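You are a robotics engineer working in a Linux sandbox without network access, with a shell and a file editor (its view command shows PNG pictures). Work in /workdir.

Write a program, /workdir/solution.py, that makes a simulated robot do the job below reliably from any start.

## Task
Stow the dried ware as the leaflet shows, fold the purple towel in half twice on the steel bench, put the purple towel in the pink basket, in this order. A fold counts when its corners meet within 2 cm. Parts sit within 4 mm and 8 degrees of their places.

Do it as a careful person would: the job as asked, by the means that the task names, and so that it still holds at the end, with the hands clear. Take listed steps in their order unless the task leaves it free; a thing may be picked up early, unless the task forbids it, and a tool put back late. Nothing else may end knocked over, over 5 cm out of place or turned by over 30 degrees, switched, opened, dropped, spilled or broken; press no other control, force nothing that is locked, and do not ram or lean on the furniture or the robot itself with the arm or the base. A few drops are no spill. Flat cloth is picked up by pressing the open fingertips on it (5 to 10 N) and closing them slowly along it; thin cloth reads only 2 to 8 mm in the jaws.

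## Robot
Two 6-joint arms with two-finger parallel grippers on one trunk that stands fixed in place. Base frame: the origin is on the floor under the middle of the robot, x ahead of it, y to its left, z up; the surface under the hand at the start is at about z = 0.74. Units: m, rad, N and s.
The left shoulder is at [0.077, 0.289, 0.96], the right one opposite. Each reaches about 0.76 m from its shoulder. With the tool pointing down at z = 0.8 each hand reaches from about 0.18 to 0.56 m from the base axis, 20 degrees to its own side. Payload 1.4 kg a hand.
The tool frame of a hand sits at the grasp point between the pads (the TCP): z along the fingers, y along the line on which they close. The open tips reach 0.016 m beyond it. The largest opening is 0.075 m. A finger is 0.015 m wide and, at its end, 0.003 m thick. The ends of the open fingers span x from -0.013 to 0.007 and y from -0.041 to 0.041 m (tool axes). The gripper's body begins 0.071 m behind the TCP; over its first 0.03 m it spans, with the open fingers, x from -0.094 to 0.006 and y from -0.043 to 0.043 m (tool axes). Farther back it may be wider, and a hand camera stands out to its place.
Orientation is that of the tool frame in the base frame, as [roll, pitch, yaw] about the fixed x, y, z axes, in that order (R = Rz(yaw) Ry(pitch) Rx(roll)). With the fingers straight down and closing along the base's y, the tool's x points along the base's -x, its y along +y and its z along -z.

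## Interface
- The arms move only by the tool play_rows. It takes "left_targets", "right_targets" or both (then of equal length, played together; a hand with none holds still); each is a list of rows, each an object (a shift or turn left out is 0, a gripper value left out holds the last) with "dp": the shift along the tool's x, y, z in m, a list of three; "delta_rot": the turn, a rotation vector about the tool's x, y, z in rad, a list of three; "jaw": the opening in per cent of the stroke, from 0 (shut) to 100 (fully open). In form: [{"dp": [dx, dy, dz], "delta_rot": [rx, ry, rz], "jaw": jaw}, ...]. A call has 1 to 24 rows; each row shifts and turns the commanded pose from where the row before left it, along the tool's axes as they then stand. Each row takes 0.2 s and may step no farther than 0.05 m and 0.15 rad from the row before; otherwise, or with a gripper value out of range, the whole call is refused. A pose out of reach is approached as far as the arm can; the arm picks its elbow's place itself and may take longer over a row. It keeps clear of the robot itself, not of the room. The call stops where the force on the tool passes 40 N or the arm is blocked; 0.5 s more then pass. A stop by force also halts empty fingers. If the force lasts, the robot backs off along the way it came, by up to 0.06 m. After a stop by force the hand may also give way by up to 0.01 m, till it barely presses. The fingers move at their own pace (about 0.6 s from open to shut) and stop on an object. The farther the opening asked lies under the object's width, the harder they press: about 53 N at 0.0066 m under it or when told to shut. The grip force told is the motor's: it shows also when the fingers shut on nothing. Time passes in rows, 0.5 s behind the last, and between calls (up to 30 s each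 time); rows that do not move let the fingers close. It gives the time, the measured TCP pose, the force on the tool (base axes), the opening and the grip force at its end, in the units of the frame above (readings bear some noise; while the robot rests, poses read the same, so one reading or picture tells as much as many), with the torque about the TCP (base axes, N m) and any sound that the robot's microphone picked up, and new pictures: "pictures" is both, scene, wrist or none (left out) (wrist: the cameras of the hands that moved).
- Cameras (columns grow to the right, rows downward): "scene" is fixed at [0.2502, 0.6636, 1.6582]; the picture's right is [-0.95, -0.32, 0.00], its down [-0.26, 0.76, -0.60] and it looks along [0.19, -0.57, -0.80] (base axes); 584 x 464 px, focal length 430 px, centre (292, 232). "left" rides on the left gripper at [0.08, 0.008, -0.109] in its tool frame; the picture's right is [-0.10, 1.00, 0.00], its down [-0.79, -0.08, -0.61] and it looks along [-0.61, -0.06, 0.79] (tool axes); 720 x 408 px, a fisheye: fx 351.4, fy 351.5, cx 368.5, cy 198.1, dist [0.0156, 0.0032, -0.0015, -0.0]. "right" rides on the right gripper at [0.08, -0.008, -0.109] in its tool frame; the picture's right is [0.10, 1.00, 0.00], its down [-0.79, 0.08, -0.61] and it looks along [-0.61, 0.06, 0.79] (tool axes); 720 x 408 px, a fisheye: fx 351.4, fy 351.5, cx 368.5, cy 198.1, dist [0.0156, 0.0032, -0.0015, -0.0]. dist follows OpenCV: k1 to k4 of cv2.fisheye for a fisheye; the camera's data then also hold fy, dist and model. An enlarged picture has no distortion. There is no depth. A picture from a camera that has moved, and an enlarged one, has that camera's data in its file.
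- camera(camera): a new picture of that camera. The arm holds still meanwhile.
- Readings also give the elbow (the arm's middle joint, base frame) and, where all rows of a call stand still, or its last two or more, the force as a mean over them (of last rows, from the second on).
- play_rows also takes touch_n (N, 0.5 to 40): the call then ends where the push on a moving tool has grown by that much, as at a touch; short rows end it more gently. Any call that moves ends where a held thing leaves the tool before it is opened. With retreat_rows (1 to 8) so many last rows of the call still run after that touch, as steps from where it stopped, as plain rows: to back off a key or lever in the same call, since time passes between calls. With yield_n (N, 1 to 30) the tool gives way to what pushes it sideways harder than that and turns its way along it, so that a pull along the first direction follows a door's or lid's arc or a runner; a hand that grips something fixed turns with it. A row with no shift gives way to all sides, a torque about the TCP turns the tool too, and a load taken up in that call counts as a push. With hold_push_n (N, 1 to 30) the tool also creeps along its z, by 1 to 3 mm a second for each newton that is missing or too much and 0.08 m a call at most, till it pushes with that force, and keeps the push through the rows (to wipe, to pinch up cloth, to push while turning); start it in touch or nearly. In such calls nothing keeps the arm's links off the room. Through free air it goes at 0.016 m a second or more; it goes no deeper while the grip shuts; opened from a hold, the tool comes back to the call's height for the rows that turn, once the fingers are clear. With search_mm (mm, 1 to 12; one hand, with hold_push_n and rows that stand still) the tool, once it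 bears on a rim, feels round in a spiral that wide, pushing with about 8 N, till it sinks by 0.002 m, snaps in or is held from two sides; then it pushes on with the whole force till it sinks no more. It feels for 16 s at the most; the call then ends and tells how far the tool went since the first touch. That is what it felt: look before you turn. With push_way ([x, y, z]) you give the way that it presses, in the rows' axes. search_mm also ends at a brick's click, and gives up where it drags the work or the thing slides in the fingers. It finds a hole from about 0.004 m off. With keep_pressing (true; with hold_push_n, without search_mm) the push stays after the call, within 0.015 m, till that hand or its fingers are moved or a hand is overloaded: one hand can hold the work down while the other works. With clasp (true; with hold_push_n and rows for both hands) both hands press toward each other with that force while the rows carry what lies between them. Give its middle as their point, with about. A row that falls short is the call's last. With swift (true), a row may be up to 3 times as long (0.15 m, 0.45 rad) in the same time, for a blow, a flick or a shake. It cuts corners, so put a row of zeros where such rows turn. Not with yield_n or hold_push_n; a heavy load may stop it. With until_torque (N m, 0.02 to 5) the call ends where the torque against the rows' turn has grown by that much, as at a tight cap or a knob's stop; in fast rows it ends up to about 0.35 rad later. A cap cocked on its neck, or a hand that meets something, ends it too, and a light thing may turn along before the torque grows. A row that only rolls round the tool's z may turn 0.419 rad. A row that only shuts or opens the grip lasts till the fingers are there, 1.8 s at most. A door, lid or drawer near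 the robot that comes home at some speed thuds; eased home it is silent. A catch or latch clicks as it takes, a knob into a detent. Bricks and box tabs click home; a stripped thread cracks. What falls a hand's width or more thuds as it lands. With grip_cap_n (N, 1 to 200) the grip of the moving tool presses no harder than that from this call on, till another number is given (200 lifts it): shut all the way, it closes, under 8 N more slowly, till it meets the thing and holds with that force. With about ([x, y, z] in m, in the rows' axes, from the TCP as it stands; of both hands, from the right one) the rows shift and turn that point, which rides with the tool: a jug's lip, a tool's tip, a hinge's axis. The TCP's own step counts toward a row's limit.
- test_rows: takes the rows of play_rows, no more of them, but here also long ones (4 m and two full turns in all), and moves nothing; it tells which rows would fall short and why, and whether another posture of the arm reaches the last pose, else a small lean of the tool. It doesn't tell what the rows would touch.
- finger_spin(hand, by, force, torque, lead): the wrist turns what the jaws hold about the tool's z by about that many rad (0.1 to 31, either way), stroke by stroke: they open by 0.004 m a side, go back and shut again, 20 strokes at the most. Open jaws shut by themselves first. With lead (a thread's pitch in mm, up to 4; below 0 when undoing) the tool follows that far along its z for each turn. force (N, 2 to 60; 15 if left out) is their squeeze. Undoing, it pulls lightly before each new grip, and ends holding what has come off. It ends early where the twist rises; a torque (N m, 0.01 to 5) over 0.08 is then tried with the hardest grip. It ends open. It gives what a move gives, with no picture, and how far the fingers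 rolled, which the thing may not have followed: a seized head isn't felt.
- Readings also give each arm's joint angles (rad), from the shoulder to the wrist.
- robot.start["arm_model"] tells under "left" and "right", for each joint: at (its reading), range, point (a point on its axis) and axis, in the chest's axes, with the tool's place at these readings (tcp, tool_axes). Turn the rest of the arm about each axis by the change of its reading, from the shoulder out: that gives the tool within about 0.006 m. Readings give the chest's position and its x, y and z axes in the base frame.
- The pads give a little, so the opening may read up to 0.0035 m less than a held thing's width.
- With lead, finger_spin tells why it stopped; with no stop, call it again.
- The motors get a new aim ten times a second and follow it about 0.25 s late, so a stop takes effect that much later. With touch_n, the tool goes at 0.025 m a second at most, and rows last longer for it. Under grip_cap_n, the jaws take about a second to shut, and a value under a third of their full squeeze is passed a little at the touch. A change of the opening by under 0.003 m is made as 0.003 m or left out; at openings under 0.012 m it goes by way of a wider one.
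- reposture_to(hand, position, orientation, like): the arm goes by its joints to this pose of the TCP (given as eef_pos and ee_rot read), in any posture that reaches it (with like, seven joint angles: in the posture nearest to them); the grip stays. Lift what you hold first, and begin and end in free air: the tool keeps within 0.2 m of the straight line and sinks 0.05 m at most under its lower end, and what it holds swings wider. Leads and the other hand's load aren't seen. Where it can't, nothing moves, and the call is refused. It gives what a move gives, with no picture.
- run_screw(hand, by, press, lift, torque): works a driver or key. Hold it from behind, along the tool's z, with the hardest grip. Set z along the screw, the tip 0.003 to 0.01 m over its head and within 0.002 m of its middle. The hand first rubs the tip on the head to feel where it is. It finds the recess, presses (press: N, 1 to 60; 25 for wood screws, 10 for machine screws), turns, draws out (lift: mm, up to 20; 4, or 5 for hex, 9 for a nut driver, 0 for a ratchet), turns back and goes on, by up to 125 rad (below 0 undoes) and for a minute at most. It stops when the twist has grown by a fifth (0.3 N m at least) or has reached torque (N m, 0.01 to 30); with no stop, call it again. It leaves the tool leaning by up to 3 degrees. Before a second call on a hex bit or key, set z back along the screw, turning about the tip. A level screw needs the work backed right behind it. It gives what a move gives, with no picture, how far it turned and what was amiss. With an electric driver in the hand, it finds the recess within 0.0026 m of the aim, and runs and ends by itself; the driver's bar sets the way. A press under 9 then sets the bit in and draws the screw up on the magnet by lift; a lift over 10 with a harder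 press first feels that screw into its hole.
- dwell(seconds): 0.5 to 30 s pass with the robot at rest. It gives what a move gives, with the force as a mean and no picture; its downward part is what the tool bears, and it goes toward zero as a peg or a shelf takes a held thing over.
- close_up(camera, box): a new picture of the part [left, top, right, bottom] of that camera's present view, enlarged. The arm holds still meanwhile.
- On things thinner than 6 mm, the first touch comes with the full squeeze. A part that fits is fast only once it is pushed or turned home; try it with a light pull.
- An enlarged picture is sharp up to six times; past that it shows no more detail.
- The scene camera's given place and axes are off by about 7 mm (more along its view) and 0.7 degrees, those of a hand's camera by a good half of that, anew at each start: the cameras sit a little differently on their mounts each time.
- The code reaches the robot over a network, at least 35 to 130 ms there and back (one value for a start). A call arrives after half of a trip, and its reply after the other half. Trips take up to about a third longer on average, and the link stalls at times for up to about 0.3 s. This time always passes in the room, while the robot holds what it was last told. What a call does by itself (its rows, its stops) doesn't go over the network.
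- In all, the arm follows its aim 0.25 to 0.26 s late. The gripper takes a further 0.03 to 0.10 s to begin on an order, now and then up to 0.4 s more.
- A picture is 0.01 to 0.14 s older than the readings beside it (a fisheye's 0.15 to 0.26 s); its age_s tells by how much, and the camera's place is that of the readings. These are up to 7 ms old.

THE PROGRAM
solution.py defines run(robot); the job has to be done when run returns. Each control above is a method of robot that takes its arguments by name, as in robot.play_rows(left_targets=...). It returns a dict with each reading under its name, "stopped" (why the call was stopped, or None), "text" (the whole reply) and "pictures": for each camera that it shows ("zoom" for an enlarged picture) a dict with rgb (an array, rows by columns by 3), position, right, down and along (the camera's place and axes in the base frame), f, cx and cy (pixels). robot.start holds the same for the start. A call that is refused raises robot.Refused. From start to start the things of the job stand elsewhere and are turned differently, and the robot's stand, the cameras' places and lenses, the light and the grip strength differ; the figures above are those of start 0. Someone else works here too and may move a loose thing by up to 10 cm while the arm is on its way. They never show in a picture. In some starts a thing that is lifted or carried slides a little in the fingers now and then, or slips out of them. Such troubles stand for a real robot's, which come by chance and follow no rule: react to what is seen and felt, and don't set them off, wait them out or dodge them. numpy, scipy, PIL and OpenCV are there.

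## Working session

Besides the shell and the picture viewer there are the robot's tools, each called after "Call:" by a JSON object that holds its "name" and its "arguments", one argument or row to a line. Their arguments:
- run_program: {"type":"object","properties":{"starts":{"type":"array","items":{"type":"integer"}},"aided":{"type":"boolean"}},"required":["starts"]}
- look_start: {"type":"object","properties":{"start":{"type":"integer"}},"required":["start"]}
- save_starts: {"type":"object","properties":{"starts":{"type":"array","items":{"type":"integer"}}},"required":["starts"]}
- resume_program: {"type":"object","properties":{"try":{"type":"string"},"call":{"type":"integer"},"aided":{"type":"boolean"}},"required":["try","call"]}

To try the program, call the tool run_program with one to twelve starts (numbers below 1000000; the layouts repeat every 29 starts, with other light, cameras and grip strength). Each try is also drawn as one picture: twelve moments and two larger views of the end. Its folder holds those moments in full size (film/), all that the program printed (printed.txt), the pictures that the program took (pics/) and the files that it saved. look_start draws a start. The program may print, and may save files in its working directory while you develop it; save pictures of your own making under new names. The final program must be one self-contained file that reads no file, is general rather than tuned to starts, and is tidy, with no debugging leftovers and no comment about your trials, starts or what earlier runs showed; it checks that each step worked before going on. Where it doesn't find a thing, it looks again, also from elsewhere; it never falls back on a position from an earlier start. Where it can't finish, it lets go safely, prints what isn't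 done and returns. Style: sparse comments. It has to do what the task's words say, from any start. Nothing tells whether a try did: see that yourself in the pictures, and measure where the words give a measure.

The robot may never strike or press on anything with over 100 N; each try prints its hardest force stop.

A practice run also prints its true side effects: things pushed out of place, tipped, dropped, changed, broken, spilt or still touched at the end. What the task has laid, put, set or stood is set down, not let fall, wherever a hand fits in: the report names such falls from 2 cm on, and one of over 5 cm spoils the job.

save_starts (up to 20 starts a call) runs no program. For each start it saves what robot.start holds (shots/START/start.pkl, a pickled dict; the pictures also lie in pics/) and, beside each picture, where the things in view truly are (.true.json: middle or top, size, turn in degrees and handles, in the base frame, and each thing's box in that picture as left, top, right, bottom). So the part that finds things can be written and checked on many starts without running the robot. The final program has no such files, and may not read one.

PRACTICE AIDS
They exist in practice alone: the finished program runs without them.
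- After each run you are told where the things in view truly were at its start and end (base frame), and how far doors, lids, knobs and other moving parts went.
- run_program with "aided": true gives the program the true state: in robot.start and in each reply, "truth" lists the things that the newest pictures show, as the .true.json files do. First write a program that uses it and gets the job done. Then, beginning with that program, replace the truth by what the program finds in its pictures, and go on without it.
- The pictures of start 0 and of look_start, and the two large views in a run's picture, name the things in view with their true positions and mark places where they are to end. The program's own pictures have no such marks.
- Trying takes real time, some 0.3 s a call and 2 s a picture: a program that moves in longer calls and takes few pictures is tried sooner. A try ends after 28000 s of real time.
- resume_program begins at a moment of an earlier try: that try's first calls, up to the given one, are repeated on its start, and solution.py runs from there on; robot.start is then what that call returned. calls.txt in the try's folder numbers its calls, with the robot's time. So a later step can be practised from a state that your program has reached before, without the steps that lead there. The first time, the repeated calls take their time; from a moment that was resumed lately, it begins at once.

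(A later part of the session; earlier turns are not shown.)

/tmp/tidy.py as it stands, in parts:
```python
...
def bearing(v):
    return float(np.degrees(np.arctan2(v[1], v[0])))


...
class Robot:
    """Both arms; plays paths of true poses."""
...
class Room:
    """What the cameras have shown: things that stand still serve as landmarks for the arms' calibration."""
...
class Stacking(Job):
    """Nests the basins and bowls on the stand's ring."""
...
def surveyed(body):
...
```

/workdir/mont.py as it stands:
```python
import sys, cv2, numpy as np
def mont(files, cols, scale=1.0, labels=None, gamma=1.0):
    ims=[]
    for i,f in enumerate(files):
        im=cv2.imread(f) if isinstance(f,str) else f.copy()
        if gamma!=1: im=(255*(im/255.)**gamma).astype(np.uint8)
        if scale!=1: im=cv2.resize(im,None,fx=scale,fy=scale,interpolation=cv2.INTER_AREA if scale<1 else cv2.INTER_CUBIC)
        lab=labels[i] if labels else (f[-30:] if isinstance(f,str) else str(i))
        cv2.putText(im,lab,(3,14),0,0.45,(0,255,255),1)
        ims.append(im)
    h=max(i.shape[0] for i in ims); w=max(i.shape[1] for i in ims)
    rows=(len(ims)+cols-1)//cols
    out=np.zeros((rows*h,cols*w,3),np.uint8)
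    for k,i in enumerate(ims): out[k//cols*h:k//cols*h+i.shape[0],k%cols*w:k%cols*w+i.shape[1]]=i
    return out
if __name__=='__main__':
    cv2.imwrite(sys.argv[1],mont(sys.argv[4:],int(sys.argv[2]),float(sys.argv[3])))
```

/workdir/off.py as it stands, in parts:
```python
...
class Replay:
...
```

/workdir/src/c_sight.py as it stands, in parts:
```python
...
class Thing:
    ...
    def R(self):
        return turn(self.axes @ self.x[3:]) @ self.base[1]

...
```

```bash
cd /workdir; cat src/d_room.py
```

```text
WARE = {BOWL: BOWLS, LARGE_BASIN: 1, SMALL_BASIN: 1}
SURE = {BOWL: 0.62, SMALL_BASIN: 0.42, LARGE_BASIN: 0.42}
CLEAR = {BOWL: 0.47, SMALL_BASIN: 0.21, LARGE_BASIN: 0.21, LADLE: 0.25}
STANDING, ASKEW = vec(0.004, 0.004, 0.001, 0.015, 0.015, 1e-5), vec(0.004, 0.004, 0.005, 0.08, 0.08, 1e-5)


def hand_points(p, R, gap):
    """Points on a hand's outside: those of the fingers, and those of its body and camera."""
    finger = np.array([[0, 3, 16], [6, 7, -12], [-22, 5, -12], [8, 17, -40], [-38, 12, -40], [8, 24, -68], [-50, 22, -68]]) * 1e-3
    body = [(x, y, z) for x in (0.006, -0.045, -0.094) for y in (-0.05, 0, 0.05) for z in (-0.07, -0.11)]
    body += [(x, y, z) for x in (0.05, 0.098) for y in (-0.024, 0.024) for z in (-0.095, -0.135)]
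    body += [(x, y, z) for x in (-0.005, -0.085) for y in (-0.04, 0.04) for z in (-0.17, -0.24)]
    fingers = np.concatenate([(finger + vec(0, gap / 2, 0)) * (1, s, 1) for s in (1, -1)])
    return p + fingers @ R.T, p + np.array(body) @ R.T


class Room:
    """What the cameras have shown: things that stand still serve as landmarks for the arms' calibration."""

    def __init__(self, body):
        self.body, self.robot = body, body.robot
        self.views, self.things = [], []
        self.fixed, self.stand, self.left_bound = 0, None, np.inf
        self.cloth = np.zeros((0, 2))

    def all_of(self, kind):
        return [t for t in self.things if t.kind is kind]

    def snap(self, arm):
        return View(self.robot.camera(camera=arm.side)["pictures"][arm.side], arm)

    def mark(self, view, reach, others=()):
        others = [*self.things, *others]
        for thing in self.things:
            view.marks.pop(thing, None)
            if thing.landmark and np.linalg.norm(thing.p - view.p) < 0.8:
                marks, count = view.trace(thing, reach, others)
                close = (np.abs(view.misfit(thing, marks)[0]) < 0.5 * reach).sum()
                if close >= max(8, 0.45 * count):
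                    view.marks[thing] = marks

    def take_in(self, view, doubt=0.02, others=()):
        """Adds a picture: finds where it was taken from, and improves the calibration by it."""
        view.align([t for t in self.things if t.landmark and np.linalg.norm(t.p - view.p) < 0.8], [*self.things, *others], doubt)
        self.mark(view, 3, others)
        for old in self.views[:-6] if self.fixed else ():
            old.shed()
        self.views = self.views[:self.fixed] + self.views[self.fixed:][-30:] + [view]
        adjust(self.views, (30, 10, 3, 1) if doubt > 0.03 else (6, 2))
        self.mark(view, 2, others)
        adjust(self.views, (1,))
        view.arm.slack = view.x
        return view

    def look(self, arm, others=()):
        return self.take_in(self.snap(arm), others=others)

    def locate(self, view, kind, around, span=0.14):
        """A vessel that is not on the list, at or near a place, as this picture shows it; or None."""
        seen = Thing(kind, around, spread=STANDING)
        if view.polish(seen, self.things) > CLEAR[kind] and seen.tilt < 3.5 and self.free(seen.p, 0.09):
            return seen
        for _, guess in view.spot(kind, at(around, BENCH + 0.01), span, LOOSE, self.things, heights=(0.01, 0.01), most=5):
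            seen = Thing(kind, guess.p, guess.R, ASKEW)
            if self.free(seen.p, 0.09) and view.polish(seen, self.things) > CLEAR[kind]:
                return seen
        return None

    def ground(self, p, radius):
        """The height of the flat support under a disc; None if the disc lies over an edge or the towel."""
        if len(self.cloth) and np.linalg.norm(self.cloth - p[:2], axis=1).min() < radius + 0.015:
            return None
        plates = [(t, vec(0, 0, 0), vec(0.17, 0.16), TRAY_FLOOR) for t in self.all_of(TRAY)]
        for thing, middle, half, z in [*plates, (self.stand, vec(0, -0.1245, 0), vec(0.098, 0.2225), BENCH + 0.005)]:
            beyond = (np.abs((p - thing.p) @ thing.R - middle)[:2] - half).max()
            if beyond < radius + 0.004:
                return z if beyond < -radius - 0.012 else None
        return BENCH

    def clearance(self, points, skip=()):
        """About how far the nearest of these points stays from the bench and what stands on it."""
        gaps = [points[:, 2] - BENCH - 0.008, np.maximum(points[:, 0] - 0.11, np.abs(points[:, 1]) - 0.24),
                self.left_bound - points[:, 1]]
        for thing in self.things:
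            if thing.kind.radius and thing not in skip:
                gaps.append(np.maximum(np.linalg.norm((points - thing.p)[:, :2], axis=1) - thing.kind.radius,
                                       points[:, 2] - thing.p[2] - thing.kind.height))
        local = (points - self.stand.p) @ self.stand.R
        for a, b in (*POSTS, RAIL, *PEGS):
            t = ((local - a) @ (b - a) / ((b - a) @ (b - a))).clip(0, 1)
            gaps.append(np.linalg.norm(local - a - t[:, None] * (b - a), axis=1) - 0.015)
        return np.min(gaps)

    def find_fingers(self, view):
        """The fingers' outline tells how the camera sits on its mount."""
        arm, fingers = view.arm, Thing(FINGERS, np.zeros(3))
        fingers.outline = finger_outline(view.gap)
        if not any(v.arm is arm for v in self.views):
            trials = grid(*[(0.0135, 0.0015)] * 3)
            arm.x[11:14] -= trials[view.votes(fingers, trials, 2).argmax(), :3] @ view.hand[1]
            view.update()
        view.marks[fingers] = view.trace(fingers, 3)[0]
        view.mask()

    def explore(self, view):
        """Takes in a picture of an arm that is not calibrated yet, and the bowls that it shows."""
        count = sum(v.arm is view.arm and len(v.marks) > 1 for v in self.views)
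        self.find_fingers(view)
        if count:
            self.take_in(view, (0.08, 0.06, 0.045)[min(count, 3) - 1])
        else:
            self.views.append(view)
        if len(self.all_of(BOWL)) < BOWLS or not count:
            spotted = view.spot(BOWL, at(view.p + 0.25 * view.R[:, 2], TRAY_FLOOR), 0.35, LOOSE, self.things,
                                step=0.008, heights=(0.02, 0.02))
            bowls = [Thing(BOWL, t.p, t.R, ASKEW) for share, t in spotted if share > 0.7 and np.linalg.norm(t.p - view.p) < 0.5]
            clear = [view.polish(bowl, self.things) for bowl in bowls]
            for bowl, score in zip(bowls, clear):
                # A basin's bright floor looks much like a bowl, but its edge is less clear.
                if score > max(CLEAR[BOWL], 0.87 * max(clear)) and self.free(bowl.p, 0.11):
                    marks = view.trace(bowl, 2, self.things)[0]
                    self.things.append(Thing(BOWL, at(bowl.p, TRAY_FLOOR)))
                    view.marks[self.things[-1]] = marks
            adjust(self.views, (30, 10, 3, 1))
        view.maps = {}

    def free(self, places, room):
        out = np.ones(np.shape(places)[:-1], bool)
        for thing in self.things:
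            if thing.kind.discs:
                out &= np.linalg.norm((places - thing.p)[..., :2], axis=-1) > room
        return out

    def vote(self, views, kind, around, span, step=0.006, turns=None, R=None, room=0.0):
        """The best place for a thing by several pictures, fitted to them; with its agreement."""
        thing = Thing(kind, at(around, kind.foot), R, ROUND if turns is None else ON_BENCH)
        trials = grid((span[0], step), (span[1], step), None, None, None, turns)
        trials = trials[self.free(thing.p + trials[:, :3], room)]
        places, score = thing.p + trials[:, :3], np.zeros(len(trials))
        for view in views:
            near = np.linalg.norm(places - view.p, axis=1) < 0.6
            near &= view.sees(view.project(places), -1000 * np.abs(kind.outline[:, :2]).max())
            if near.any():
                score[near] += np.maximum(view.votes(thing, trials[near], 4, 32) - 0.25, 0)
        best = 0.0, np.zeros(6)
        for _ in range(3):
            thing.x = thing.mean = trials[score.argmax()]
            score[np.linalg.norm(trials[:, :2] - thing.x[:2], axis=1) < 2.5 * step] = 0
            best = max(best, (self.refit(views, thing), thing.x), key=lambda f: f[0])
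        share, thing.x = best
        thing.mean = thing.x * (1, 1, 0, 0, 0, 1)
        return thing, share

    def refit(self, views, thing, reaches=(10, 6, 3, 2)):
        """Fits one thing to several pictures; gives the share of its visible outline that agrees."""
        views = [v for v in views if np.linalg.norm(thing.p - v.p) < 0.6]
        for reach in reaches:
            traced = [(v, v.trace(thing, reach, self.things)[0]) for v in views]
            for _ in range(2):
                sums = [v.normal_equations(thing, marks, 0.6 * reach) for v, marks in traced]
                A, b = sum(s[0] for s in sums) + np.zeros((6, 6)), sum(s[1] for s in sums) + np.zeros(6)
                T = thing.twists * thing.spread
                thing.x = thing.x - thing.spread * np.linalg.solve(
                    T.T @ A @ T + np.eye(6), T.T @ b + (thing.x - thing.mean) / thing.spread)
        return self.agreement(views, thing)

    def agreement(self, views, thing):
        shares = np.array([v.agreement(thing, self.things) for v in views if np.linalg.norm(thing.p - v.p) < 0.6] + [(0, 0.1)])
        return shares[:, 0] @ shares[:, 1] / max(shares[:, 1].sum(), 0.6)

    def forget(self, thing):
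        self.things.remove(thing)
        for view in self.views:
            view.marks.pop(thing, None)

    def take_stock(self):
        """Drops what was wrongly taken for a bowl, and seeks missing ware in the pictures so far."""
        for bowl in self.all_of(BOWL):
            if self.agreement(self.views, bowl) < 0.45:
                self.forget(bowl)
        for kind, count in WARE.items():
            while len(self.all_of(kind)) < count and self.seek(kind, (0.4, -0.1), (0.26, 0.66), SURE[kind], room=0.115):
                pass
        return all(len(self.all_of(kind)) >= count for kind, count in WARE.items())

    def settle(self):
        for reach in (3, 2):
            for view in self.views:
                self.mark(view, reach)
            adjust(self.views, (reach / 2,) * 2)

    def vantage(self, arm, target, R, distance=0.3, above=20):
        """A hand's pose from which its camera sees the target just over the fingertips."""
        ray = vec(-np.sin(np.radians(38 - above)), 0, np.cos(np.radians(38 - above)))
        return target - R @ (arm.mount[0] + distance * ray), R

    def seek(self, kind, around, span, least, views=None, **search):
        """Adds a thing if the pictures so far show it clearly."""
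        thing, share = self.vote(views or self.views, kind, around, span, **search)
        if share < least:
            return None
        self.things.append(thing)
        self.settle()
        return thing

    def ware_middles(self):
        """For each arm that has ware on its side: the middle of that ware."""
        places = {arm: [t.p for t in self.things if t.kind.discs and t.p[1] * arm.sign > 0] for arm in self.body.arms}
        return {arm: at(np.mean(p, axis=0), BENCH + 0.04) for arm, p in places.items() if p}

    def tour(self, poses):
        self.body.move({arm: [pose] for arm, pose in poses.items()}, rest=3, jaw=OPEN)
        for arm in poses:
            self.explore(self.snap(arm))

    def survey(self, swing=0):
        """Finds the ware, the trays and the stand, and calibrates both arms on them; swing varies the views."""
        arms, middles = self.body.arms, {}
        for arm in arms:
            arm.x, arm.slack = arm.mean.copy(), np.zeros(6)
        for places in (((0.25, 0.24), (0.22, -0.46)), ((0.3, 0.33), (0.2, -0.58)), ((0.3, 0.15), (0.3, -0.35))):
            if len(middles) < 2:
                self.tour({arm: (at(p, 0.98), tool(0, 0, swing)) for arm, p in zip(arms, places) if arm not in middles})
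                middles = self.ware_middles()
        if len(middles) < 2:
            raise Again("no bowls were found")
        for tilt, roll, distance in ((22, -75, 0.29), (8, 35, 0.33), (20, -20, 0.3)):
            self.tour({arm: self.vantage(arm, p, tool(arm.azimuth(p), tilt, roll * arm.sign + swing), distance)
                       for arm, p in middles.items()})
            self.take_stock()
            middles.update(self.ware_middles())
        for arm, p in middles.items():
            self.seek(TRAY, p, (0.12, 0.12), 0.6, [v for v in self.views if v.arm is arm], step=0.008, turns=(0.2, 0.05))
        middle = np.mean([p[1] for p in middles.values()])
        self.tour({arm: (vec(0.37, middle + 0.17 * arm.sign, 0.96), tool(-20 * arm.sign, 15, swing)) for arm in arms})
        ring, share = self.vote(self.views[-4:], RING, (0.6, middle), (0.15, 0.3), room=0.12)
        if share > 0.5:
            self.stand = self.seek(STAND, ring.p, (0.003, 0.003), 0.3, step=0.003, turns=(0.3, 0.01))
        rich = min(sum(v.arm is arm and len(v.marks) > 3 for v in self.views) for arm in arms)
        if self.stand is None or len(self.all_of(BOWL)) < BOWLS - 1 or rich < 3:
            raise Again("the stand and the ware were not found")
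        self.fixed = len(self.views)
        self.left_bound = max(t.p[1] for t in self.all_of(BOWL)) + 0.095
        cloth = np.concatenate([v.on_level(np.argwhere(purple(v.rgb)[::4, ::4])[:, ::-1] * 4, BENCH + 0.01)[:, :2]
                                for v in self.views[-2:]])
        self.cloth = cloth[np.linalg.norm(cloth - np.median(cloth, axis=0), axis=1) < 0.22] if len(cloth) else cloth
```

```bash
cd /workdir; for d in runs/08[3578]_*; do [ -f $d/log.txt ] || continue; echo -n "${d:5:3} ${d:14} "; grep "^   near" $d/log.txt | sed -e 's/^   near *\[ *//' -e 's/\].*//' | awk '{printf "(%.0f %.0f) ", $1, $2}'; echo; done | cut -c1-170
```

```text
083 130 (4 3) 
083 131 (2 1) (8 1) (0 1) (-1 -0) (1 -0) (1 -1) (1 -1) (0 2) 
083 132 (-0 1) (4 -3) (1 0) (-2 -0) (-1 -1) (0 -2) 
083 133 (-0 -0) (5 1) (2 -0) (0 -1) (1 -1) (-1 -0) (0 -0) (1 1) 
083 134 (0 -0) (5 -2) (-0 -0) (0 -1) (-0 -2) (1 -0) (-1 1) (1 2) 
083 135 (1 -0) (7 -0) (-0 0) (-2 1) (-1 1) (-1 -0) (0 -0) (-1 -0) 
083 136 (-0 1) (6 -2) (4 -13) (-0 1) (0 0) (-0 -1) (1 1) (2 11) 
083 137 (1 -0) (6 1) (-1 2) (-4 -1) (2 -0) (-1 0) (1 -1) (2 0) 
083 138 (0 0) (6 -2) (-1 1) (-3 -1) (-1 -1) (-1 -2) (-1 -2) (-0 -0) 
083 139 (2 -0) (7 0) (1 0) (1 1) (-0 -0) (2 -2) (1 -0) (0 -0) 
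083 140 (1 0) (7 2) (-0 1) (-3 -0) (-1 0) (0 -1) (-1 0) (-2 -1) 
083 141 (0 0) (8 1) (-0 1) (-5 -1) (1 1) (1 -1) (0 -2) (1 1) 
085 142 (0 -1) (7 2) (-1 2) (-0 0) (0 -2) (0 -1) (2 -2) (1 -1) 
085 143 (0 1) (8 1) (-0 1) (-0 -2) (-0 -0) (0 1) (-0 0) (-0 1) 
085 144 (0 -0) (8 2) (0 -1) (-1 -0) (-0 -1) (0 -0) (-1 -0) (2 2) 
085 145 (2 -0) (6 -1) (-1 0) (-2 2) (2 -1) (1 1) (-0 -0) (0 0) 
085 146 (-1 -1) (5 3) (0 0) (-1 -1) (0 -1) (1 -1) (1 -1) (1 1) 
085 147 (1 -1) (7 2) (-0 1) (1 0) (1 -0) (1 0) (-1 -2) (-0 1) 
085 148 (1 -1) (7 2) (-1 1) (-3 -0) (1 -2) (-0 -0) (1 0) (2 0) 
085 149 (2 0) (6 -2) (-0 1) (-3 0) (-1 -1) (0 0) (0 0) (-1 -1) 
085 150 (-0 0) (7 -1) (-2 0) (0 -0) (-0 -0) (-1 1) (-0 -1) (-0 0) 
085 151 (-0 0) (4 3) (-0 -1) (-0 0) (2 -1) (-0 0) (0 -0) (1 -1) 
085 152 (1 -1) (7 -2) (3 -0) (0 0) (0 -0) (1 -2) (1 0) (0 0) 
085 153 (-1 -1) (6 1) (-0 1) (-1 0) (1 -1) (0 -0) (0 1) (0 -0) 
087 155 (1 -0) (6 -3) (0 1) (-1 -0) (1 -1) (2 -0) (1 0) (-0 1) 
087 156 (1 -0) (7 2) (8 13) (-3 -1) (-0 -1) (-0 -1) (-5 -15) (-0 -0) 
087 157 (-1 0) (7 -0) (-0 1) (0 -1) (-1 -1) (1 -0) (-0 0) (-1 1) 
087 158 (0 1) (8 1) (0 0) (-2 2) (2 -1) (0 0) (-0 2) (-2 -1) 
087 159 (-1 -0) (4 -3) (-2 2) (-3 -0) (0 -1) (1 -0) (0 0) (-0 0) 
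087 160 (-0 0) (6 1) (2 -0) (-0 -2) (-0 -1) (0 -1) (1 -2) (-0 -1) 
087 161 (1 1) (5 -2) (-1 1) (-3 1) (-0 -0) (0 -0) (-1 -0) (-1 -2) 
087 162 (-0 0) (7 -0) (-0 1) (-2 2) (2 -2) (1 0) (0 -1) (-0 -0) 
087 163 (0 1) (5 -2) (-0 -1) (1 -1) (-0 -0) (-1 0) (1 1) (0 -1) 
087 164 (1 1) (6 3) (-1 0) (-2 0) (2 -1) (0 1) (0 0) (1 -0) 
087 165 (-1 -0) (6 -2) (0 1) (-0 0) (-2 -1) (1 0) (2 -0) (-0 0) 
087 166 (-0 -0) (6 2) (2 1) (-1 -0) (-1 -1) (-0 -1) (-0 1) (2 1) 
088 167 (0 -2) (6 -3) (-1 2) (-2 2) (1 -1) (-1 0) (-1 -0) (-0 1) 
088 168 (0 -1) (8 -1) (-1 1) (-0 -0) (-1 -1) (-1 7) (-1 1) (2 -6) 
088 169 (-1 0) (6 2) (0 0) (-1 1) (0 2) (0 2) (-0 0) (1 -0) 
088 170 (1 -5) (0 -2) (6 0) (-1 0) (-1 0) (1 -2) (1 -0) (1 -2) (3 0) 
088 171 (2 1) (6 0) (-0 -0) (-2 1) (-0 -1) (-1 0) (-1 -0) (-0 -0) 
088 172 (0 -1) (7 0) (-0 -0) (-1 -0) (-0 0) (-1 0) (-0 -0) (1 2) 
088 173 (4 1) (7 1) (0 1) (-0 -1) (-0 -1) (1 0) (1 -1) (1 0) 
088 174 (1 0) (7 2) (-1 1) (-1 -0) (0 -0) (-13 -1) (-2 0) (15 -2) 
088 175 (-0 -0) (5 3) (-2 -0) (-3 0) (1 0) (-0 -1) (-0 0) (-1 1) 
088 176 (0 -0) (9 0) (-0 0) (-1 -1) (0 -1) (1 -0) (0 -1) (-0 0) 
088 177 (-0 -0) (7 1) (-1 2) (-2 -1) (0 -0) (-0 0) (0 -1) (2 5) 
088 178 (-0 0) (6 -1) (1 -1) (-1 -1) (-0 -0) (1 -0) (-1 -0) (0 1) 
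```

```bash
cd /workdir; cat src/h_main.py; sed -n 1,120p src/c_sight.py; grep -n "^def adjust" -A62 src/c_sight.py
```

```text
STEPS = (("stacking the basins and bowls", Stacking), ("hanging the ladles", Hanging),
         ("folding the towel and putting it in the basket", Folding))


def surveyed(body):
    for swing in (0, 12, -12):
        with suppress(Again):
            room = Room(body)
            room.survey(swing)
            return room
    raise GiveUp("the stand and the ware were not found")


def clear_hands(room):
    job = Job(room)
    for arm in sorted(room.body.arms, key=lambda arm: arm.p[2]):
        if arm.p[2] < 0.86:
            job.withdraw(arm)
        with suppress(Again):
            job.park(arm, jaw=OPEN)


def run(robot):
    body, room, steps = Robot(robot), None, list(STEPS)
    try:
        room = surveyed(body)
        while steps:
            steps[0][1](room).run()
            steps.pop(0)
        print("Done: the ware is stowed, and the towel lies folded in the basket.")
    except (GiveUp, Again) as why:
        print(f"Stopped, because {why}. Not done: {'; '.join(name for name, _ in steps)}.")
    if room:
        clear_hands(room)


# How red, green and blue change from the inside of an edge to its outside.
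ANY, BRIGHTER, DARKER = vec(0, 0, 0), vec(0.33, 0.33, 0.33), vec(-0.33, -0.33, -0.33)
INTO_BLUE, OUT_OF_BLUE = vec(-1.3, 0, 0.8), vec(1.3, 0, -0.8)


def wire(points, sense=ANY, tube=0.0):
    """Outline rows (point, tangent, sense, tube radius) along a chain of points, the inside to its left."""
    a, b = np.asarray(points[:-1], float), np.asarray(points[1:], float)
    return np.c_[(a + b) / 2, unit(b - a), np.tile(np.r_[sense, tube], (len(a), 1))]


def line(a, b, sense=ANY, tube=0.0, step=0.012):
    return wire(np.linspace(a, b, max(1, round(np.linalg.norm(np.subtract(b, a)) / step)) + 1), sense, tube)


def rod(a, b, tube, step=0.012):
    return np.r_[line(a, b, ANY, tube, step), line(b, a, ANY, tube, step)]


def circle(radius, z, sense=ANY, tube=0.0, count=48):
    a = np.linspace(0, 2 * np.pi, count + 1)
    r = radius / np.cos(np.pi / count)
    return wire(np.c_[r * np.cos(a), r * np.sin(a), np.full(len(a), z)], sense, tube)


def oblong(length, width, z, corner, sense=ANY, tube=0.0, step=0.015):
    x, y = length / 2, width / 2
    ends = [((x, corner - y), (x, y - corner)), ((x - corner, y), (corner - x, y)),
            ((-x, y - corner), (-x, corner - y)), ((corner - x, -y), (x - corner, -y))]
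    return np.concatenate([line(at(a, z), at(b, z), sense, tube, step) for a, b in ends])


def finger_outline(gap):
    rows = []
    for s in (1, -1):
        points = (FINGER + vec(0, gap / 2, 0)) * (1, s, 1)
        rows += [line(a, b, BRIGHTER, step=0.003) for a, b in zip(points[::s][:-1], points[::s][1:])]
    return np.concatenate(rows)


FINGER = np.array([[77, 168, -400], [73, 114, -260], [64, 66, -120], [64, 41, 20], [52, 25, 160], [52, 0, 160],
                   [-51, 0, 160], [-153, 0, 60], [-388, 0, -300]]) * 1e-4
FINGER_HULL = np.r_[FINGER, np.array([[8, 21, -52], [8, 24, -68], [8, 0, -72], [-60, 0, -68], [-30, 22, -68]]) * 1e-3]
PALM_HULL = np.array([[x, y, z] for x in (0.006, -0.1) for y in (-0.052, 0.052) for z in (-0.068, -0.13)])


class Kind:
    """A sort of thing: its outline about the middle of its foot, the finer one that shows from close by,
    and the discs (radius, height) by which it hides others."""

    def __init__(self, name, outline, foot=BENCH, discs=(), detail=None, size=(0, 0)):
        self.name, self.outline, self.foot, self.discs = name, outline, foot, discs
        self.detail = outline if detail is None else detail
        self.radius, self.height = discs[0] if discs else size


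def basin(name, radius, height, floor):
    """A steel basin shows both sides of its rim's bead, its flange's inner edge and rings on its floor."""
    flange = circle(radius - 0.0098, height - 0.002)
    outline = np.r_[circle(radius, height, BRIGHTER, -0.0012), circle(radius, height, DARKER, 0.0012, 24),
                    flange[::2], circle(floor, 0.0014, DARKER)]
    detail = np.r_[circle(radius, height, ANY, -0.0012), circle(radius, height, ANY, 0.0012), flange, circle(floor, 0.0014),
                   circle(1.113 * floor, 0.0052)[::2], circle(0.44 * floor, 0.0014)[::2], circle(0.531 * floor, 0.0014)[::2]]
    return Kind(name, outline, TRAY_FLOOR, ((radius + 0.001, height + 0.001), (0.75 * radius, height / 2), (floor, 0)), detail)


def moved(rows, p, R):
    return np.c_[p + rows[:, :3] @ R.T, rows[:, 3:6] @ R.T, rows[:, 6:]]


def cup_outline(count):
    return moved(circle(CUP_RADIUS, 0, count=count), CUP_AT, CUP_AXES)


def ladle_outline(step):
    corners = np.r_[HANDLE * (1, -1, 1), HANDLE[::-1]]
    a = np.linspace(0, 2 * np.pi, round(0.08 / step) + 1)
    handle = [line(p, q, step=step) for p, q in zip(corners[:-1], corners[1:])]
    handle.append(wire(np.c_[0.008 * np.cos(a), 0.0046 * np.sin(a), 0 * a]))
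    return np.r_[moved(np.concatenate(handle), HOLE, HANDLE_AXES), cup_outline(round(0.3 / step))]


TRAY_FLOOR = BENCH + 0.004
BOWL = Kind("bowl", circle(0.0582, 0.0525, INTO_BLUE), TRAY_FLOOR, ((0.061, 0.053), (0.053, 0.03), (0.036, 0.008)),
            circle(0.0593, 0.0525, INTO_BLUE, -0.001, 96))
SMALL_BASIN = basin("small basin", 0.0777, 0.0493, 0.0439)
LARGE_BASIN = basin("large basin", 0.0916, 0.0546, 0.0513)
RING = Kind("ring", np.r_[circle(0.0572, 0.0075, DARKER), circle(0.0615, 0.0085, BRIGHTER)])
# The stand's axes have their origin in the ring.
POSTS = [(vec(0.075, y, 0.01), vec(0.075, y, 0.26)) for y in (-0.102, -0.337)]
RAIL = vec(0.075, -0.116, 0.275), vec(0.075, -0.323, 0.275)
PEGS = [(vec(0.075, y, 0.275), vec(0.019, y, 0.281)) for y in (-0.137, -0.217, -0.297)]
STAND = Kind("stand", np.concatenate([RING.outline, *[rod(a, b, 0.005, 0.018) for a, b in (*POSTS, RAIL)],
                                      *[rod(0.8 * a + 0.2 * b, b, 0.002, 0.007) for a, b in PEGS],
                                      line((-0.0988, 0.09, 0.003), (-0.0988, -0.34, 0.003), BRIGHTER, step=0.015)]))
# A ladle's axes are those in which it lies, with the origin under its cup and x toward its hole.
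CUP_AT, CUP_AXES, CUP_RADIUS = vec(0, 0, 0.0232), about((0, 1, 0), 20.5), 0.0361
HOLE, HANDLE_AXES = vec(0.2063, 0, 0.003), about((0, 1, 0), 2.7)
HANDLE = np.array([[-168, 80, 0], [-158, 50, 0], [-95, 51, 0], [-70, 65, 0], [-45, 86, 0], [-25, 99, 0], [-8, 104, 0],
                   [8, 101, 0], [12.3, 75, 0], [14.1, 25, 0]]) * (1e-3, 1e-4, 0)
CUP = Kind("cup", cup_outline(32))
LADLE = Kind("ladle", ladle_outline(0.012), TRAY_FLOOR, detail=ladle_outline(0.004), size=(0.037, 0.036))
TRAY = Kind("tray", oblong(0.33, 0.31, 0.006, 0.02, OUT_OF_BLUE, 0.005))
ON_BENCH, ROUND = vec(0.1, 0.1, 0.0005, 1e-5, 1e-5, 0.3), vec(0.1, 0.1, 0.0005, 1e-5, 1e-5, 1e-5)
LOOSE = vec(0.1, 0.1, 0.02, 0.06, 0.06, 1e-5)


class Thing:
    """Something seen; x is its shift and turn, in a frame (pivot, axes), from where it was first taken to be."""

    def __init__(self, kind, p, R=None, spread=ROUND, frame=None):
        self.kind, self.outline, self.landmark = kind, kind.outline, True
        self.base = np.asarray(p, float), np.eye(3) if R is None else R
        self.origin, self.axes = frame or (self.base[0], np.eye(3))
        self.x, self.mean, self.spread = np.zeros(6), np.zeros(6), spread

    @property
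    def pivot(self):
421:def adjust(views, scales=(1.0, 1.0)):
422-    """Fits the arms' calibrations and the things' places to all traced edges at once."""
423-    blocks = list(dict.fromkeys([b for view in views for b in (view.arm, view, *view.marks)]))
424-    ends = np.cumsum([len(b.x) for b in blocks])
425-    index = {b: np.arange(end - len(b.x), end) for b, end in zip(blocks, ends)}
426-    for scale in scales:
427-        H = np.eye(ends[-1])
428-        g = np.concatenate([(b.x - b.mean) / b.spread for b in blocks])
429-        for view in views:
430-            view.update()
431-            for thing, marks in view.marks.items():
432-                A, b = view.normal_equations(thing, marks, scale)
433-                T = np.c_[-view.twists, thing.twists] * np.r_[view.arm.spread, view.spread, thing.spread]
434-                if thing.kind is FINGERS:
435-                    T[:, :11] = T[:, 17:] = 0
436-                i = np.r_[index[view.arm], index[view], index[thing]]
437-                H[np.ix_(i, i)] += T.T @ A @ T
438-                g[i] += T.T @ b
439-        step = np.linalg.solve(H, g)
440-        for b in blocks:
441-            b.x = b.x - b.spread * step[index[b]]
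442-    for view in views:
443-        view.update()
```

```bash
cd /workdir; cat > t77.py <<'EOF'
# replay the stacking; print the stand's place after every picture
import sys,os
from off import *
import off
run=sys.argv[1]; upto=float(sys.argv[2])
r=Replay(run)
ti=Room.take_in
def take_in(s,view,*a,**k):
    v=ti(s,view,*a,**k)
    if s.stand is not None:
        t=s.body.reply['time_s']
        print('%.0f'%t,view.arm.side[0],'stand',(s.stand.p*1e3).round(1),'yaw %.2f'%bearing(s.stand.R[:,0]),'slack',np.degrees(view.x).round(2),''.join(t.kind.name[0] for t in view.marks),len(s.views),s.fixed,flush=True)
        if t>upto: raise SystemExit
    return v
Room.take_in=take_in
body=Robot(r); room=surveyed(body); Stacking(room).run()
EOF
time python3 t77.py 088_start174 525 2>&1 | tail -70; sed -n 120,260p src/c_sight.py
```

```text
36 l stand [588.8  -4.3 740.1] yaw -0.21 slack [ 0.04 -0.01 -0.04 -0.13  0.07 -0.14] bbts 11 10
45 l stand [589.2  -4.1 740.1] yaw -0.21 slack [ 0.13  0.04  0.02 -0.09 -0.09 -0.07] bbbts 12 10
53 r stand [589.5  -4.3 740. ] yaw -0.30 slack [ 0.02 -0.02 -0.01 -0.05 -0.02 -0.04] ts 13 10
61 r stand [589.5  -4.1 739.9] yaw -0.22 slack [-0.02  0.02 -0.01 -0.06  0.05 -0.09] bs 14 10
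70 r stand [589.6  -4.  739.9] yaw -0.18 slack [ 0.02  0.04  0.   -0.12 -0.23  0.08] lt 15 14
86 r stand [589.7  -4.3 740. ] yaw -0.22 slack [ 0.04 -0.03 -0.05 -0.08 -0.01 -0.01] t 16 14
103 r stand [589.6  -4.2 740. ] yaw -0.19 slack [ 0.02  0.05  0.03  0.07 -0.03 -0.04] bbts 17 14
107 r stand [589.5  -4.2 740.1] yaw -0.19 slack [ 0.06 -0.03 -0.01 -0.01 -0.03 -0.08] bs 18 14
116 r stand [589.8  -3.8 740. ] yaw -0.12 slack [ 0.04  0.05  0.03 -0.04 -0.18 -0.01] bst 19 14
137 r stand [589.9  -4.1 740.1] yaw -0.16 slack [ 0.18 -0.05 -0.02 -0.01 -0.11  0.07] ts 20 14
152 r stand [589.9  -4.1 740.1] yaw -0.12 slack [-0.11  0.08  0.08  0.06  0.11 -0.01] bts 21 14
156 r stand [589.9  -4.1 740.1] yaw -0.13 slack [ 0.06 -0.03 -0.02 -0.04 -0.03 -0.09] bs 22 14
160 r stand [589.9  -4.1 740.2] yaw -0.15 slack [ 0.05  0.06  0.05  0.09  0.07 -0.06] bbbts 23 14
174 r stand [589.9  -4.1 740.2] yaw -0.15 slack [-0.1   0.05  0.01 -0.07  0.11 -0.08] bs 24 14
184 l stand [589.7  -4.4 740.2] yaw -0.16 slack [-0.07 -0.04 -0.    0.   -0.09 -0.05] bts 25 14
198 l stand [589.8  -4.3 740.2] yaw -0.16 slack [ 0.11  0.05  0.01 -0.03 -0.04 -0.08] bbbts 26 14
206 l stand [590.   -4.5 740.3] yaw -0.20 slack [-0.02  0.02 -0.   -0.1   0.12 -0.06] t 27 14
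223 l stand [590.   -4.5 740.2] yaw -0.22 slack [-0.02 -0.07 -0.09 -0.07  0.04 -0.04] bbbts 28 14
228 l stand [590.2  -4.8 740.3] yaw -0.25 slack [-0.14 -0.06 -0.02  0.08  0.2  -0.05] bbbs 29 14
245 l stand [590.1  -5.4 740.3] yaw -0.33 slack [ 0.01 -0.06 -0.05 -0.   -0.04 -0.07] bbts 30 14
258 l stand [590.1  -5.4 740.4] yaw -0.33 slack [-0.04  0.03  0.02 -0.1  -0.09  0.  ] bbts 31 14
261 l stand [590.1  -5.5 740.4] yaw -0.33 slack [-0.03  0.06  0.   -0.08  0.    0.04] bbts 32 14
267 l stand [590.1  -5.5 740.4] yaw -0.35 slack [-0.05 -0.04 -0.04 -0.06 -0.12  0.09] bbbts 33 14
285 l stand [589.8  -5.4 740.5] yaw -0.28 slack [ 0.04 -0.   -0.05 -0.08 -0.04 -0.02] bts 34 14
297 l stand [589.8  -5.5 740.5] yaw -0.30 slack [-0.12  0.08  0.03 -0.06  0.12 -0.07] bts 35 14
303 l stand [589.9  -5.5 740.5] yaw -0.28 slack [-0.09 -0.   -0.04  0.14 -0.13  0.04] bbbt 36 14
319 l stand [589.8  -5.  740.3] yaw -0.19 slack [ 0.02 -0.05 -0.05 -0.07 -0.04 -0.02] ts 37 14
328 l stand [589.8  -5.  740.3] yaw -0.21 slack [-0.09  0.01 -0.02 -0.06  0.02 -0.03] ts 38 14
334 l stand [589.8  -5.1 740.3] yaw -0.20 slack [-0.02  0.08  0.06 -0.09  0.13  0.15] bts 39 14
354 l stand [589.3  -4.7 740.2] yaw -0.11 slack [-0.06  0.05  0.08 -0.03  0.03 -0.03] ts 40 14
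360 l stand [602.   -3.1 740.2] yaw -0.19 slack [ 0.12  0.03  0.   -0.07 -0.19  0.1 ] btb 41 14
378 l stand [602.2  -3.4 740.1] yaw -0.17 slack [ 0.04 -0.05 -0.02  0.02 -0.06 -0.03] ts 42 14
390 l stand [602.2  -3.4 740.1] yaw -0.18 slack [-0.1   0.04  0.03  0.05  0.02 -0.01] ts 43 14
398 l stand [602.2  -3.3 740.1] yaw -0.17 slack [ 0.13 -0.02 -0.    0.11 -0.    0.02] ts 44 14
402 l stand [602.2  -3.3 740.2] yaw -0.17 slack [ 0.04 -0.01  0.01  0.05 -0.07  0.03] ts 45 14
414 l stand [602.2  -3.3 740.2] yaw -0.15 slack [ 0.11 -0.01  0.    0.09  0.02  0.05] ts 45 14
423 r stand [602.2  -3.3 740.1] yaw -0.16 slack [ 0.01 -0.01  0.    0.04  0.03  0.02] ts 45 14
437 r stand [602.2  -3.3 740.1] yaw -0.17 slack [ 0.   -0.   -0.01 -0.02 -0.   -0.01] s 45 14
447 r stand [602.2  -3.3 740.2] yaw -0.18 slack [ 0.05  0.01 -0.01 -0.04 -0.2   0.01] bt 45 14
468 r stand [602.   -3.6 740.2] yaw -0.25 slack [ 0.04 -0.04 -0.06 -0.09 -0.05  0.02] t 45 14
480 r stand [602.1  -3.4 740.1] yaw -0.21 slack [-0.07  0.01 -0.   -0.05  0.08 -0.01] t 45 14
490 l stand [602.2  -3.2 740.1] yaw -0.23 slack [-0.15  0.07  0.02 -0.15  0.18  0.04] tsb 45 14
506 l stand [588.7  -4.6 740.2] yaw -0.18 slack [-0.11 -0.01  0.01  0.01  0.12 -0.11] ts 45 14
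520 l stand [588.6  -4.4 740.2] yaw -0.17 slack [ 0.05  0.02  0.06  0.18 -0.08  0.02] ts 45 14
522 l stand [588.6  -4.4 740.2] yaw -0.18 slack [ 0.07  0.    0.01  0.05 -0.03  0.08] ts 45 14
    def pivot(self):
        return self.origin + self.axes @ self.x[:3]

    @property
    def p(self):
        return self.pivot + turn(self.axes @ self.x[3:]) @ (self.base[0] - self.origin)

    @property
    def R(self):
        return turn(self.axes @ self.x[3:]) @ self.base[1]

    @property
    def tilt(self):
        return np.degrees(np.arccos(min(self.R[2, 2], 1)))

    @property
    def twists(self):
        return twists(self.pivot, self.axes)

    def point(self, *local):
        return self.p + self.R @ vec(*local)


def tints(rgb):
    """Red and blue against green, as logarithms, less the camera's cast, which the grey things show."""
    r, g, b = np.moveaxis(np.log(cv2.GaussianBlur(rgb, (0, 0), 1).astype(np.float32) + 4), -1, 0)
    red, blue = r - g, b - g
    grey = (g > 3.7) & (np.maximum(r, b) < 5.5) & (abs(red - blue) < 0.55) & (abs(red + blue) < 0.3)
    return [tint - np.median(np.r_[tint[grey], 0]) for tint in (red, blue)]


def purple(rgb):
    """Where the towel shows; seen at a slant, it has a pale sheen."""
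    red, blue = tints(rgb)
    deep = ndimage.binary_opening((red > 0.18) & (blue > 0.42) & (blue > red + 0.1), np.ones((3, 3)))
    pale = ndimage.binary_closing((red > 0.03) & (red + blue > 0.28) & (blue > red - 0.12), np.ones((5, 5)))
    return ndimage.binary_dilation(deep, iterations=20, mask=ndimage.binary_erosion(pale, np.ones((5, 5)), border_value=1))


def pink(rgb):
    red, blue = tints(rgb)
    return ndimage.binary_opening((red > 0.28) & (red > blue + 0.1) & (blue > -0.04) & (rgb[..., 0] > 35), np.ones((3, 3)))


def grid(*ranges):
    """All mixes of up to six ranges (half width, step) as rows of shift and turn."""
    axes = [np.arange(-round(r[0] / r[1]), round(r[0] / r[1]) + 1) * r[1] if r else [0.0] for r in ranges]
    return np.stack(np.meshgrid(*axes, *[[0.0]] * (6 - len(axes)), indexing="ij"), -1).reshape(-1, 6)


def twists(p, R=np.eye(3)):
    """Velocity at the origin and spin for shifts along, and turns about, the axes R at p."""
    return np.block([[R, np.cross(p, R.T).T], [np.zeros((3, 3)), R]])


class View(Camera):
    """A hand's picture; x is the slack in the arm's joints when it was taken."""

    SLACK = np.radians([0.12, 0.1, 0.12, 0.2, 0.15, 0.15])

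    def __init__(self, data, arm):
        super().__init__(data)
        self.arm, self.q, self.gap = arm, arm.q, arm.gap
        self.load = arm.chain.load(self.q, arm.burden)
        self.x, self.mean, self.spread = np.zeros(6), np.zeros(6), self.SLACK
        self.zoom = self.f[0] / 351
        self.grain = max(1.0, self.zoom / 2)
        self.image = cv2.GaussianBlur(self.rgb.astype(np.float32), (0, 0), 0.7 * self.grain)
        self.marks, self.maps = {}, {}
        self.update()
        self.mask()

    def update(self):
        arm = self.arm
        frames = arm.chain.frames(self.q + arm.bent(self.load, self.x))
        t, R = frames[-1]
        self.hand = p, R = arm.placed(t + R @ Chain.TCP_AT, R @ Chain.TCP_AXES)
        mp, mR = arm.camera_in_hand()
        self.p, self.R = p + R @ mp, R @ mR
        points, axes = arm.placed(np.array([t + r @ c for (t, r), c in zip(frames, Chain.AXIS_AT)]),
                                  np.array([r @ a for (_, r), a in zip(frames, arm.chain.axes)]).T)
        joints = np.r_[np.cross(points, axes.T).T, axes]
        self.twists = np.c_[joints, twists(arm.foot + arm.x[6:9])[:, :5], twists(self.p, R),
                            joints[:, 1:4] * self.load[1:4], joints]

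    def mask(self, margin=4):
        """Works out which pixels the gripper leaves clear."""
        clear = np.ones(self.rgb.shape[:2], np.uint8)
        for hull in [(FINGER_HULL + vec(0, self.gap / 2, 0)) * (1, s, 1) for s in (1, -1)] + [PALM_HULL]:
            points = np.concatenate([(hull[:, None] * t + hull * (1 - t)).reshape(-1, 3) for t in (0.25, 0.5, 1)])
            pixels = self.project(self.hand[0] + points @ self.hand[1].T).clip(-5000, 5000)
            cv2.fillConvexPoly(clear, cv2.convexHull(pixels.astype(np.int32)), 0)
        if self.dist is not None:
            rows, columns = np.indices(clear.shape)
            clear[np.hypot(columns - self.centre[0], rows - self.centre[1]) > 385] = 0
        self.room = cv2.distanceTransform(np.pad(clear, 1), cv2.DIST_L2, 3)[1:-1, 1:-1] / self.zoom - margin

    def shed(self):
        """Frees the picture; the traced edges stay."""
        self.data = self.rgb = self.image = self.room = self.maps = None

    def frame_of(self, thing):
        return self.hand if thing.kind is FINGERS else (thing.p, thing.R)

    def edges(self, thing, rows):
        """Where outline rows lie in the room, as this camera sees them."""
        p, R = self.frame_of(thing)
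        P, T = p + rows[:, :3] @ R.T, rows[:, 3:6] @ R.T
        return P + rows[:, 9:] * unit(np.cross(P - self.p, T)), T

    def hidden(self, P, things):
        out = np.zeros(len(P), bool)
        for thing in things:
            eye, local = (self.p - thing.p) @ thing.R, (P - thing.p) @ thing.R
            for radius, z in thing.kind.discs:
                t = (z - eye[2]) / np.minimum(local[:, 2] - eye[2], -1e-6)
                out |= (t > 0) & (t < 1) & (np.linalg.norm((eye + t[:, None] * (local - eye))[:, :2], axis=1) < radius + 0.003)
        return out

    def edge_map(self, sense, tolerance):
        """At half size and for 16 directions: how clear an edge of this sense lies within tolerance."""
        key = (*sense, tolerance)
        if key not in self.maps:
            small = cv2.GaussianBlur(cv2.resize(self.image, None, fx=0.5, fy=0.5, interpolation=cv2.INTER_AREA),
                                     (0, 0), 0.5 * self.grain)
            level = cv2.blur(small, (5, 5)) + 15
            slope = (cv2.Sobel(small, -1, 1, 0) + 1j * cv2.Sobel(small, -1, 0, 1)) / (8 * level)
            g = slope @ sense.astype(np.float32) if sense.any() else np.sqrt((slope ** 2).mean(-1))
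            strength = np.abs(g) ** 2 / (np.abs(g) ** 2 + 0.035 ** 2)
            size = 1 + 2 * round(tolerance * self.zoom / 2)
            disc = cv2.getStructuringElement(cv2.MORPH_ELLIPSE, (size, size))
            layers = []
            for a in np.arange(16) * np.pi / 8:
                c = np.cos(np.angle(g) - a)
                layers.append(cv2.dilate((255 * strength * (c.clip(0) if sense.any() else c) ** 12).astype(np.uint8), disc))
            self.maps[key] = np.array(layers)
        return self.maps[key]

    def tried(self, thing, rows, trials):
        """Pixels and directions of outline rows for each trial (shift, turn) of a thing."""
        P, T = self.edges(thing, rows)
real	0m56.075s
user	0m55.975s
sys	0m0.439s
```

```bash
cd /workdir; sed -n 260,420p src/c_sight.py
```

```text
        P, T = self.edges(thing, rows)
        R = Rotation.from_rotvec(trials[:, 3:] @ thing.axes.T).as_matrix().transpose(0, 2, 1)
        moved = thing.pivot + trials[:, None, :3] @ thing.axes.T + (P - thing.pivot) @ R
        u = self.project(moved)
        return u, unit(self.project(moved + 1e-4 * T @ R) - u)

    def sharpness(self, thing, rows, trials):
        """For each trial: how steeply the picture changes across the outline, from 0 to 1."""
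        if "slopes" not in self.maps:
            level = np.log(self.image + 15) * self.grain / 8
            self.maps["slopes"] = cv2.Sobel(level, -1, 1, 0), cv2.Sobel(level, -1, 0, 1)
        u, t = self.tried(thing, rows, trials)
        g = sample(self.maps["slopes"][1], u) * t[..., :1] - sample(self.maps["slopes"][0], u) * t[..., 1:]
        m = np.where(rows[:, 6:9].any(1), (g * rows[:, 6:9]).sum(-1).clip(0), np.sqrt((g ** 2).mean(-1)))
        return (m / (m + 0.04)).mean(1)

    def polish(self, thing, others=(), first=1500):
        """Searches a thing's spread for the sharpest fit of its fine outline; gives how far that fit stands out."""
        chance, spread = np.random.default_rng(0), thing.spread
        for count in (first, *[250] * 9):
            rows = self.visible(thing, others, thing.kind.detail)
            if len(rows) < 0.17 * len(thing.kind.detail):
                return 0.0
            trials = np.r_[np.zeros((1, 6)), chance.normal(size=(count, 6)) * spread]
            score = np.concatenate([self.sharpness(thing, rows, part) for part in np.array_split(trials, count // 800 + 1)])
            best = (300 * score - (((thing.x + trials - thing.mean) / thing.spread) ** 2).sum(1) / 2).argmax()
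            thing.x = thing.x + trials[best]
            spread = spread * (0.4 if count == first else 0.7)
        around = chance.normal(size=(100, 6)) * (0.008, 0.008, 0.008, 0, 0, 0)
        return score[best] - np.median(self.sharpness(thing, rows, around))

    def votes(self, thing, trials, tolerance=3, most=48, least=0.4):
        """For each trial (shift, turn) of a thing: the share of its outline that lies on edges."""
        rows = thing.outline[::int(np.ceil(len(thing.outline) / most))]
        out = []
        for part in np.array_split(trials, len(trials) // 2000 + 1):
            u, t = self.tried(thing, rows, part)
            way = np.round(np.arctan2(t[..., 0], -t[..., 1]) * 8 / np.pi).astype(int) % 16
            x, y = np.moveaxis(u.clip(0, self.size - 1).astype(int), -1, 0)
            seen = self.sees(u) & ((self.room[y, x] > 0) | (thing.kind is FINGERS))
            score = np.zeros(seen.shape)
            for sense in np.unique(rows[:, 6:9], axis=0):
                k = (rows[:, 6:9] == sense).all(1)
                score[:, k] = self.edge_map(sense, tolerance)[way[:, k], y[:, k] // 2, x[:, k] // 2] / 255
            out.append((score * seen).sum(1) / np.maximum(seen.sum(1) + 0.08 * len(rows), least * len(rows)))
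        return np.concatenate(out)

    def visible(self, thing, others=(), rows=None):
        """The rows of a thing's outline that this picture can show."""
        rows = thing.outline if rows is None else rows
        P, _ = self.edges(thing, rows)
        u = self.project(P)
        seen = self.sees(u, 4)
        if thing.kind is not FINGERS:
            seen &= (sample(self.room, u) > 0) & ~self.hidden(P, [o for o in others if o is not thing])
            for radius, z in thing.kind.discs[:1]:
                eye, local = (self.p - thing.p) @ thing.R, rows[:, :3]
                cross = eye + (z - eye[2]) / np.minimum(local[:, 2:] - eye[2], -1e-6) * (local - eye)
                seen &= (local[:, 2] > z - 0.01) | (np.linalg.norm(cross[:, :2], axis=1) < radius - 0.012)
        return rows[seen]

    def profiles(self, thing, reach, others=()):
        """Edge strength across each visible outline point, at half-pixel steps out to reach."""
        rows = self.visible(thing, others)
        P, T = self.edges(thing, rows)
        u = self.project(P)
        t = unit(self.project(P + 1e-4 * T) - u)
        n = t[:, ::-1] * (-1, 1)
        half = int(np.ceil(2 * reach * self.zoom / self.grain)) + 2
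        steps = np.arange(-half, half + 1) * 0.5 * self.grain
        along = vec(-2, -1, 0, 1, 2)[:, None] * self.grain
        shades = sample(self.image, u[:, None, None] + steps[:, None, None] * n[:, None, None]
                        + along * t[:, None, None]).mean(2)
        slope = (shades[:, 2:] - shades[:, :-2]) / (ndimage.uniform_filter1d(shades, 17, axis=1)[:, 1:-1] + 15)
        sense = rows[:, None, 6:9]
        score = np.where(sense.any(-1), (slope * sense).sum(-1), np.sqrt((slope ** 2).mean(-1)))
        return rows, u, n, steps[1:-1], score

    def trace(self, thing, reach, others=()):
        """The edges found near a thing's outline, and how many were looked for."""
        rows, u, n, steps, score = self.profiles(thing, reach, others)
        a, b, c = score[:, :-2], score[:, 1:-1], score[:, 2:]
        worth = np.where((b >= a) & (b > c) & (b > 0.018), b / (np.abs(b) + 0.15), 0)
        worth = worth * np.exp(-(steps[1:-1] / (reach * self.zoom)) ** 2)
        i, k = np.arange(len(u)), worth.argmax(1)
        a, b, c, found = a[i, k], b[i, k], c[i, k], worth[i, k] > 0
        offset = steps[k + 1] + 0.25 * self.grain * (a - c) / np.minimum(a - 2 * b + c, -1e-9)
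        return (rows[found], (u + offset[:, None] * n)[found], n[found]), len(rows)

    def misfit(self, thing, marks):
        """Misfit of traced edges (fisheye pixels) and its change with the thing's motion."""
        rows, u, n = marks
        P, _ = self.edges(thing, rows)
        seen = self.project(P + np.r_[np.zeros((1, 3)), 1e-5 * np.eye(3)][:, None])
        across = ((seen - u) * n).sum(-1) / self.zoom
        g = (across[1:] - across[0]).T / 1e-5
        return across[0], np.c_[g, np.cross(P, g)]

    def normal_equations(self, thing, marks, scale):
        r, W = self.misfit(thing, marks)
        w = 1 / (1 + (r / scale) ** 2) ** 2 / (0.25 * max(scale, 1) ** 2) / (1 + len(r) / 12)
        return W.T @ (W * w[:, None]), W.T @ (r * w)

    def fit(self, thing, reaches=(8, 4, 2, 2), others=()):
        """Fits one thing to this picture; gives the share of its visible outline that agrees, and that size."""
        for reach in reaches:
            marks, count = self.trace(thing, reach, others)
            for _ in range(2):
                A, b = self.normal_equations(thing, marks, 0.6 * reach)
                T = thing.twists * thing.spread
                thing.x -= thing.spread * np.linalg.solve(T.T @ A @ T + np.eye(6),
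                                                          T.T @ b + (thing.x - thing.mean) / thing.spread)
        return self.agreement(thing, others)

    def agreement(self, thing, others=()):
        marks, count = self.trace(thing, 2, others)
        return (np.abs(self.misfit(thing, marks)[0]) < 1).sum() / max(count, 1), count / len(thing.outline)

    def spot(self, kind, around, span, spread, others=(), step=0.006, heights=None, turns=None, R=None, most=8):
        """Things of a kind within span of a place, each fitted to this picture: (agreement, thing), best first."""
        probe = Thing(kind, around, R)
        trials = grid((span, step), (span, step), heights, None, None, turns)
        places = probe.p + trials[:, :3]
        trials = trials[(np.linalg.norm(places - self.p, axis=1) < 0.75) & self.sees(self.project(places), -80 * self.zoom)]
        if not len(trials):
            return []
        score, found = self.votes(probe, trials, 4, 32), []
        for _ in range(most):
            if score.max() < 0.3:
                break
            best = trials[score.argmax()]
            thing = Thing(kind, around, R, spread)
            thing.x, thing.mean = best.copy(), best * (1, 1, 0, 0, 0, 1)
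            share, seen = self.fit(thing, others=others)
            share *= min(1, seen / 0.55)
            score[np.linalg.norm(trials[:, :2] - best[:2], axis=1) < (0.06 if share > 0.85 else 0.02)] = 0
            found.append((share, thing))
        found.sort(key=lambda f: -f[0])
        return [f for i, f in enumerate(found) if all(dist(f[1].p, g[1].p) > 0.03 for g in found[:i])]

    def align(self, things, others, doubt):
        """Turns the camera, by up to doubt (rad), till known things lie on their edges."""
        parts = []
        for thing in things:
            rows = self.visible(thing, others)
            P, T = self.edges(thing, rows)
            parts.append(np.c_[P - self.p, T, rows[:, 6:9], np.zeros(len(P))])
        rows = np.concatenate(parts + [np.zeros((0, 10))])
        if len(rows) < 20:
            return
        whole = Thing(Kind("all", rows), self.p, spread=np.r_[[0.2 * doubt] * 3, [doubt] * 3])
        trials = grid(None, None, None, *[(doubt, 0.012)] * 3)
        score = self.votes(whole, trials, 4, 120, 0.8) * (1 - 0.05 * (trials ** 2).sum(1) / doubt ** 2)
        whole.x = trials[score.argmax()].copy()
        self.fit(whole, (8, 5, 3, 2) if doubt > 0.03 else (5, 3, 2))
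        self.p, self.R = self.p - whole.R.T @ whole.x[:3], whole.R.T @ self.R


FINGERS = Kind("fingers", None)
```

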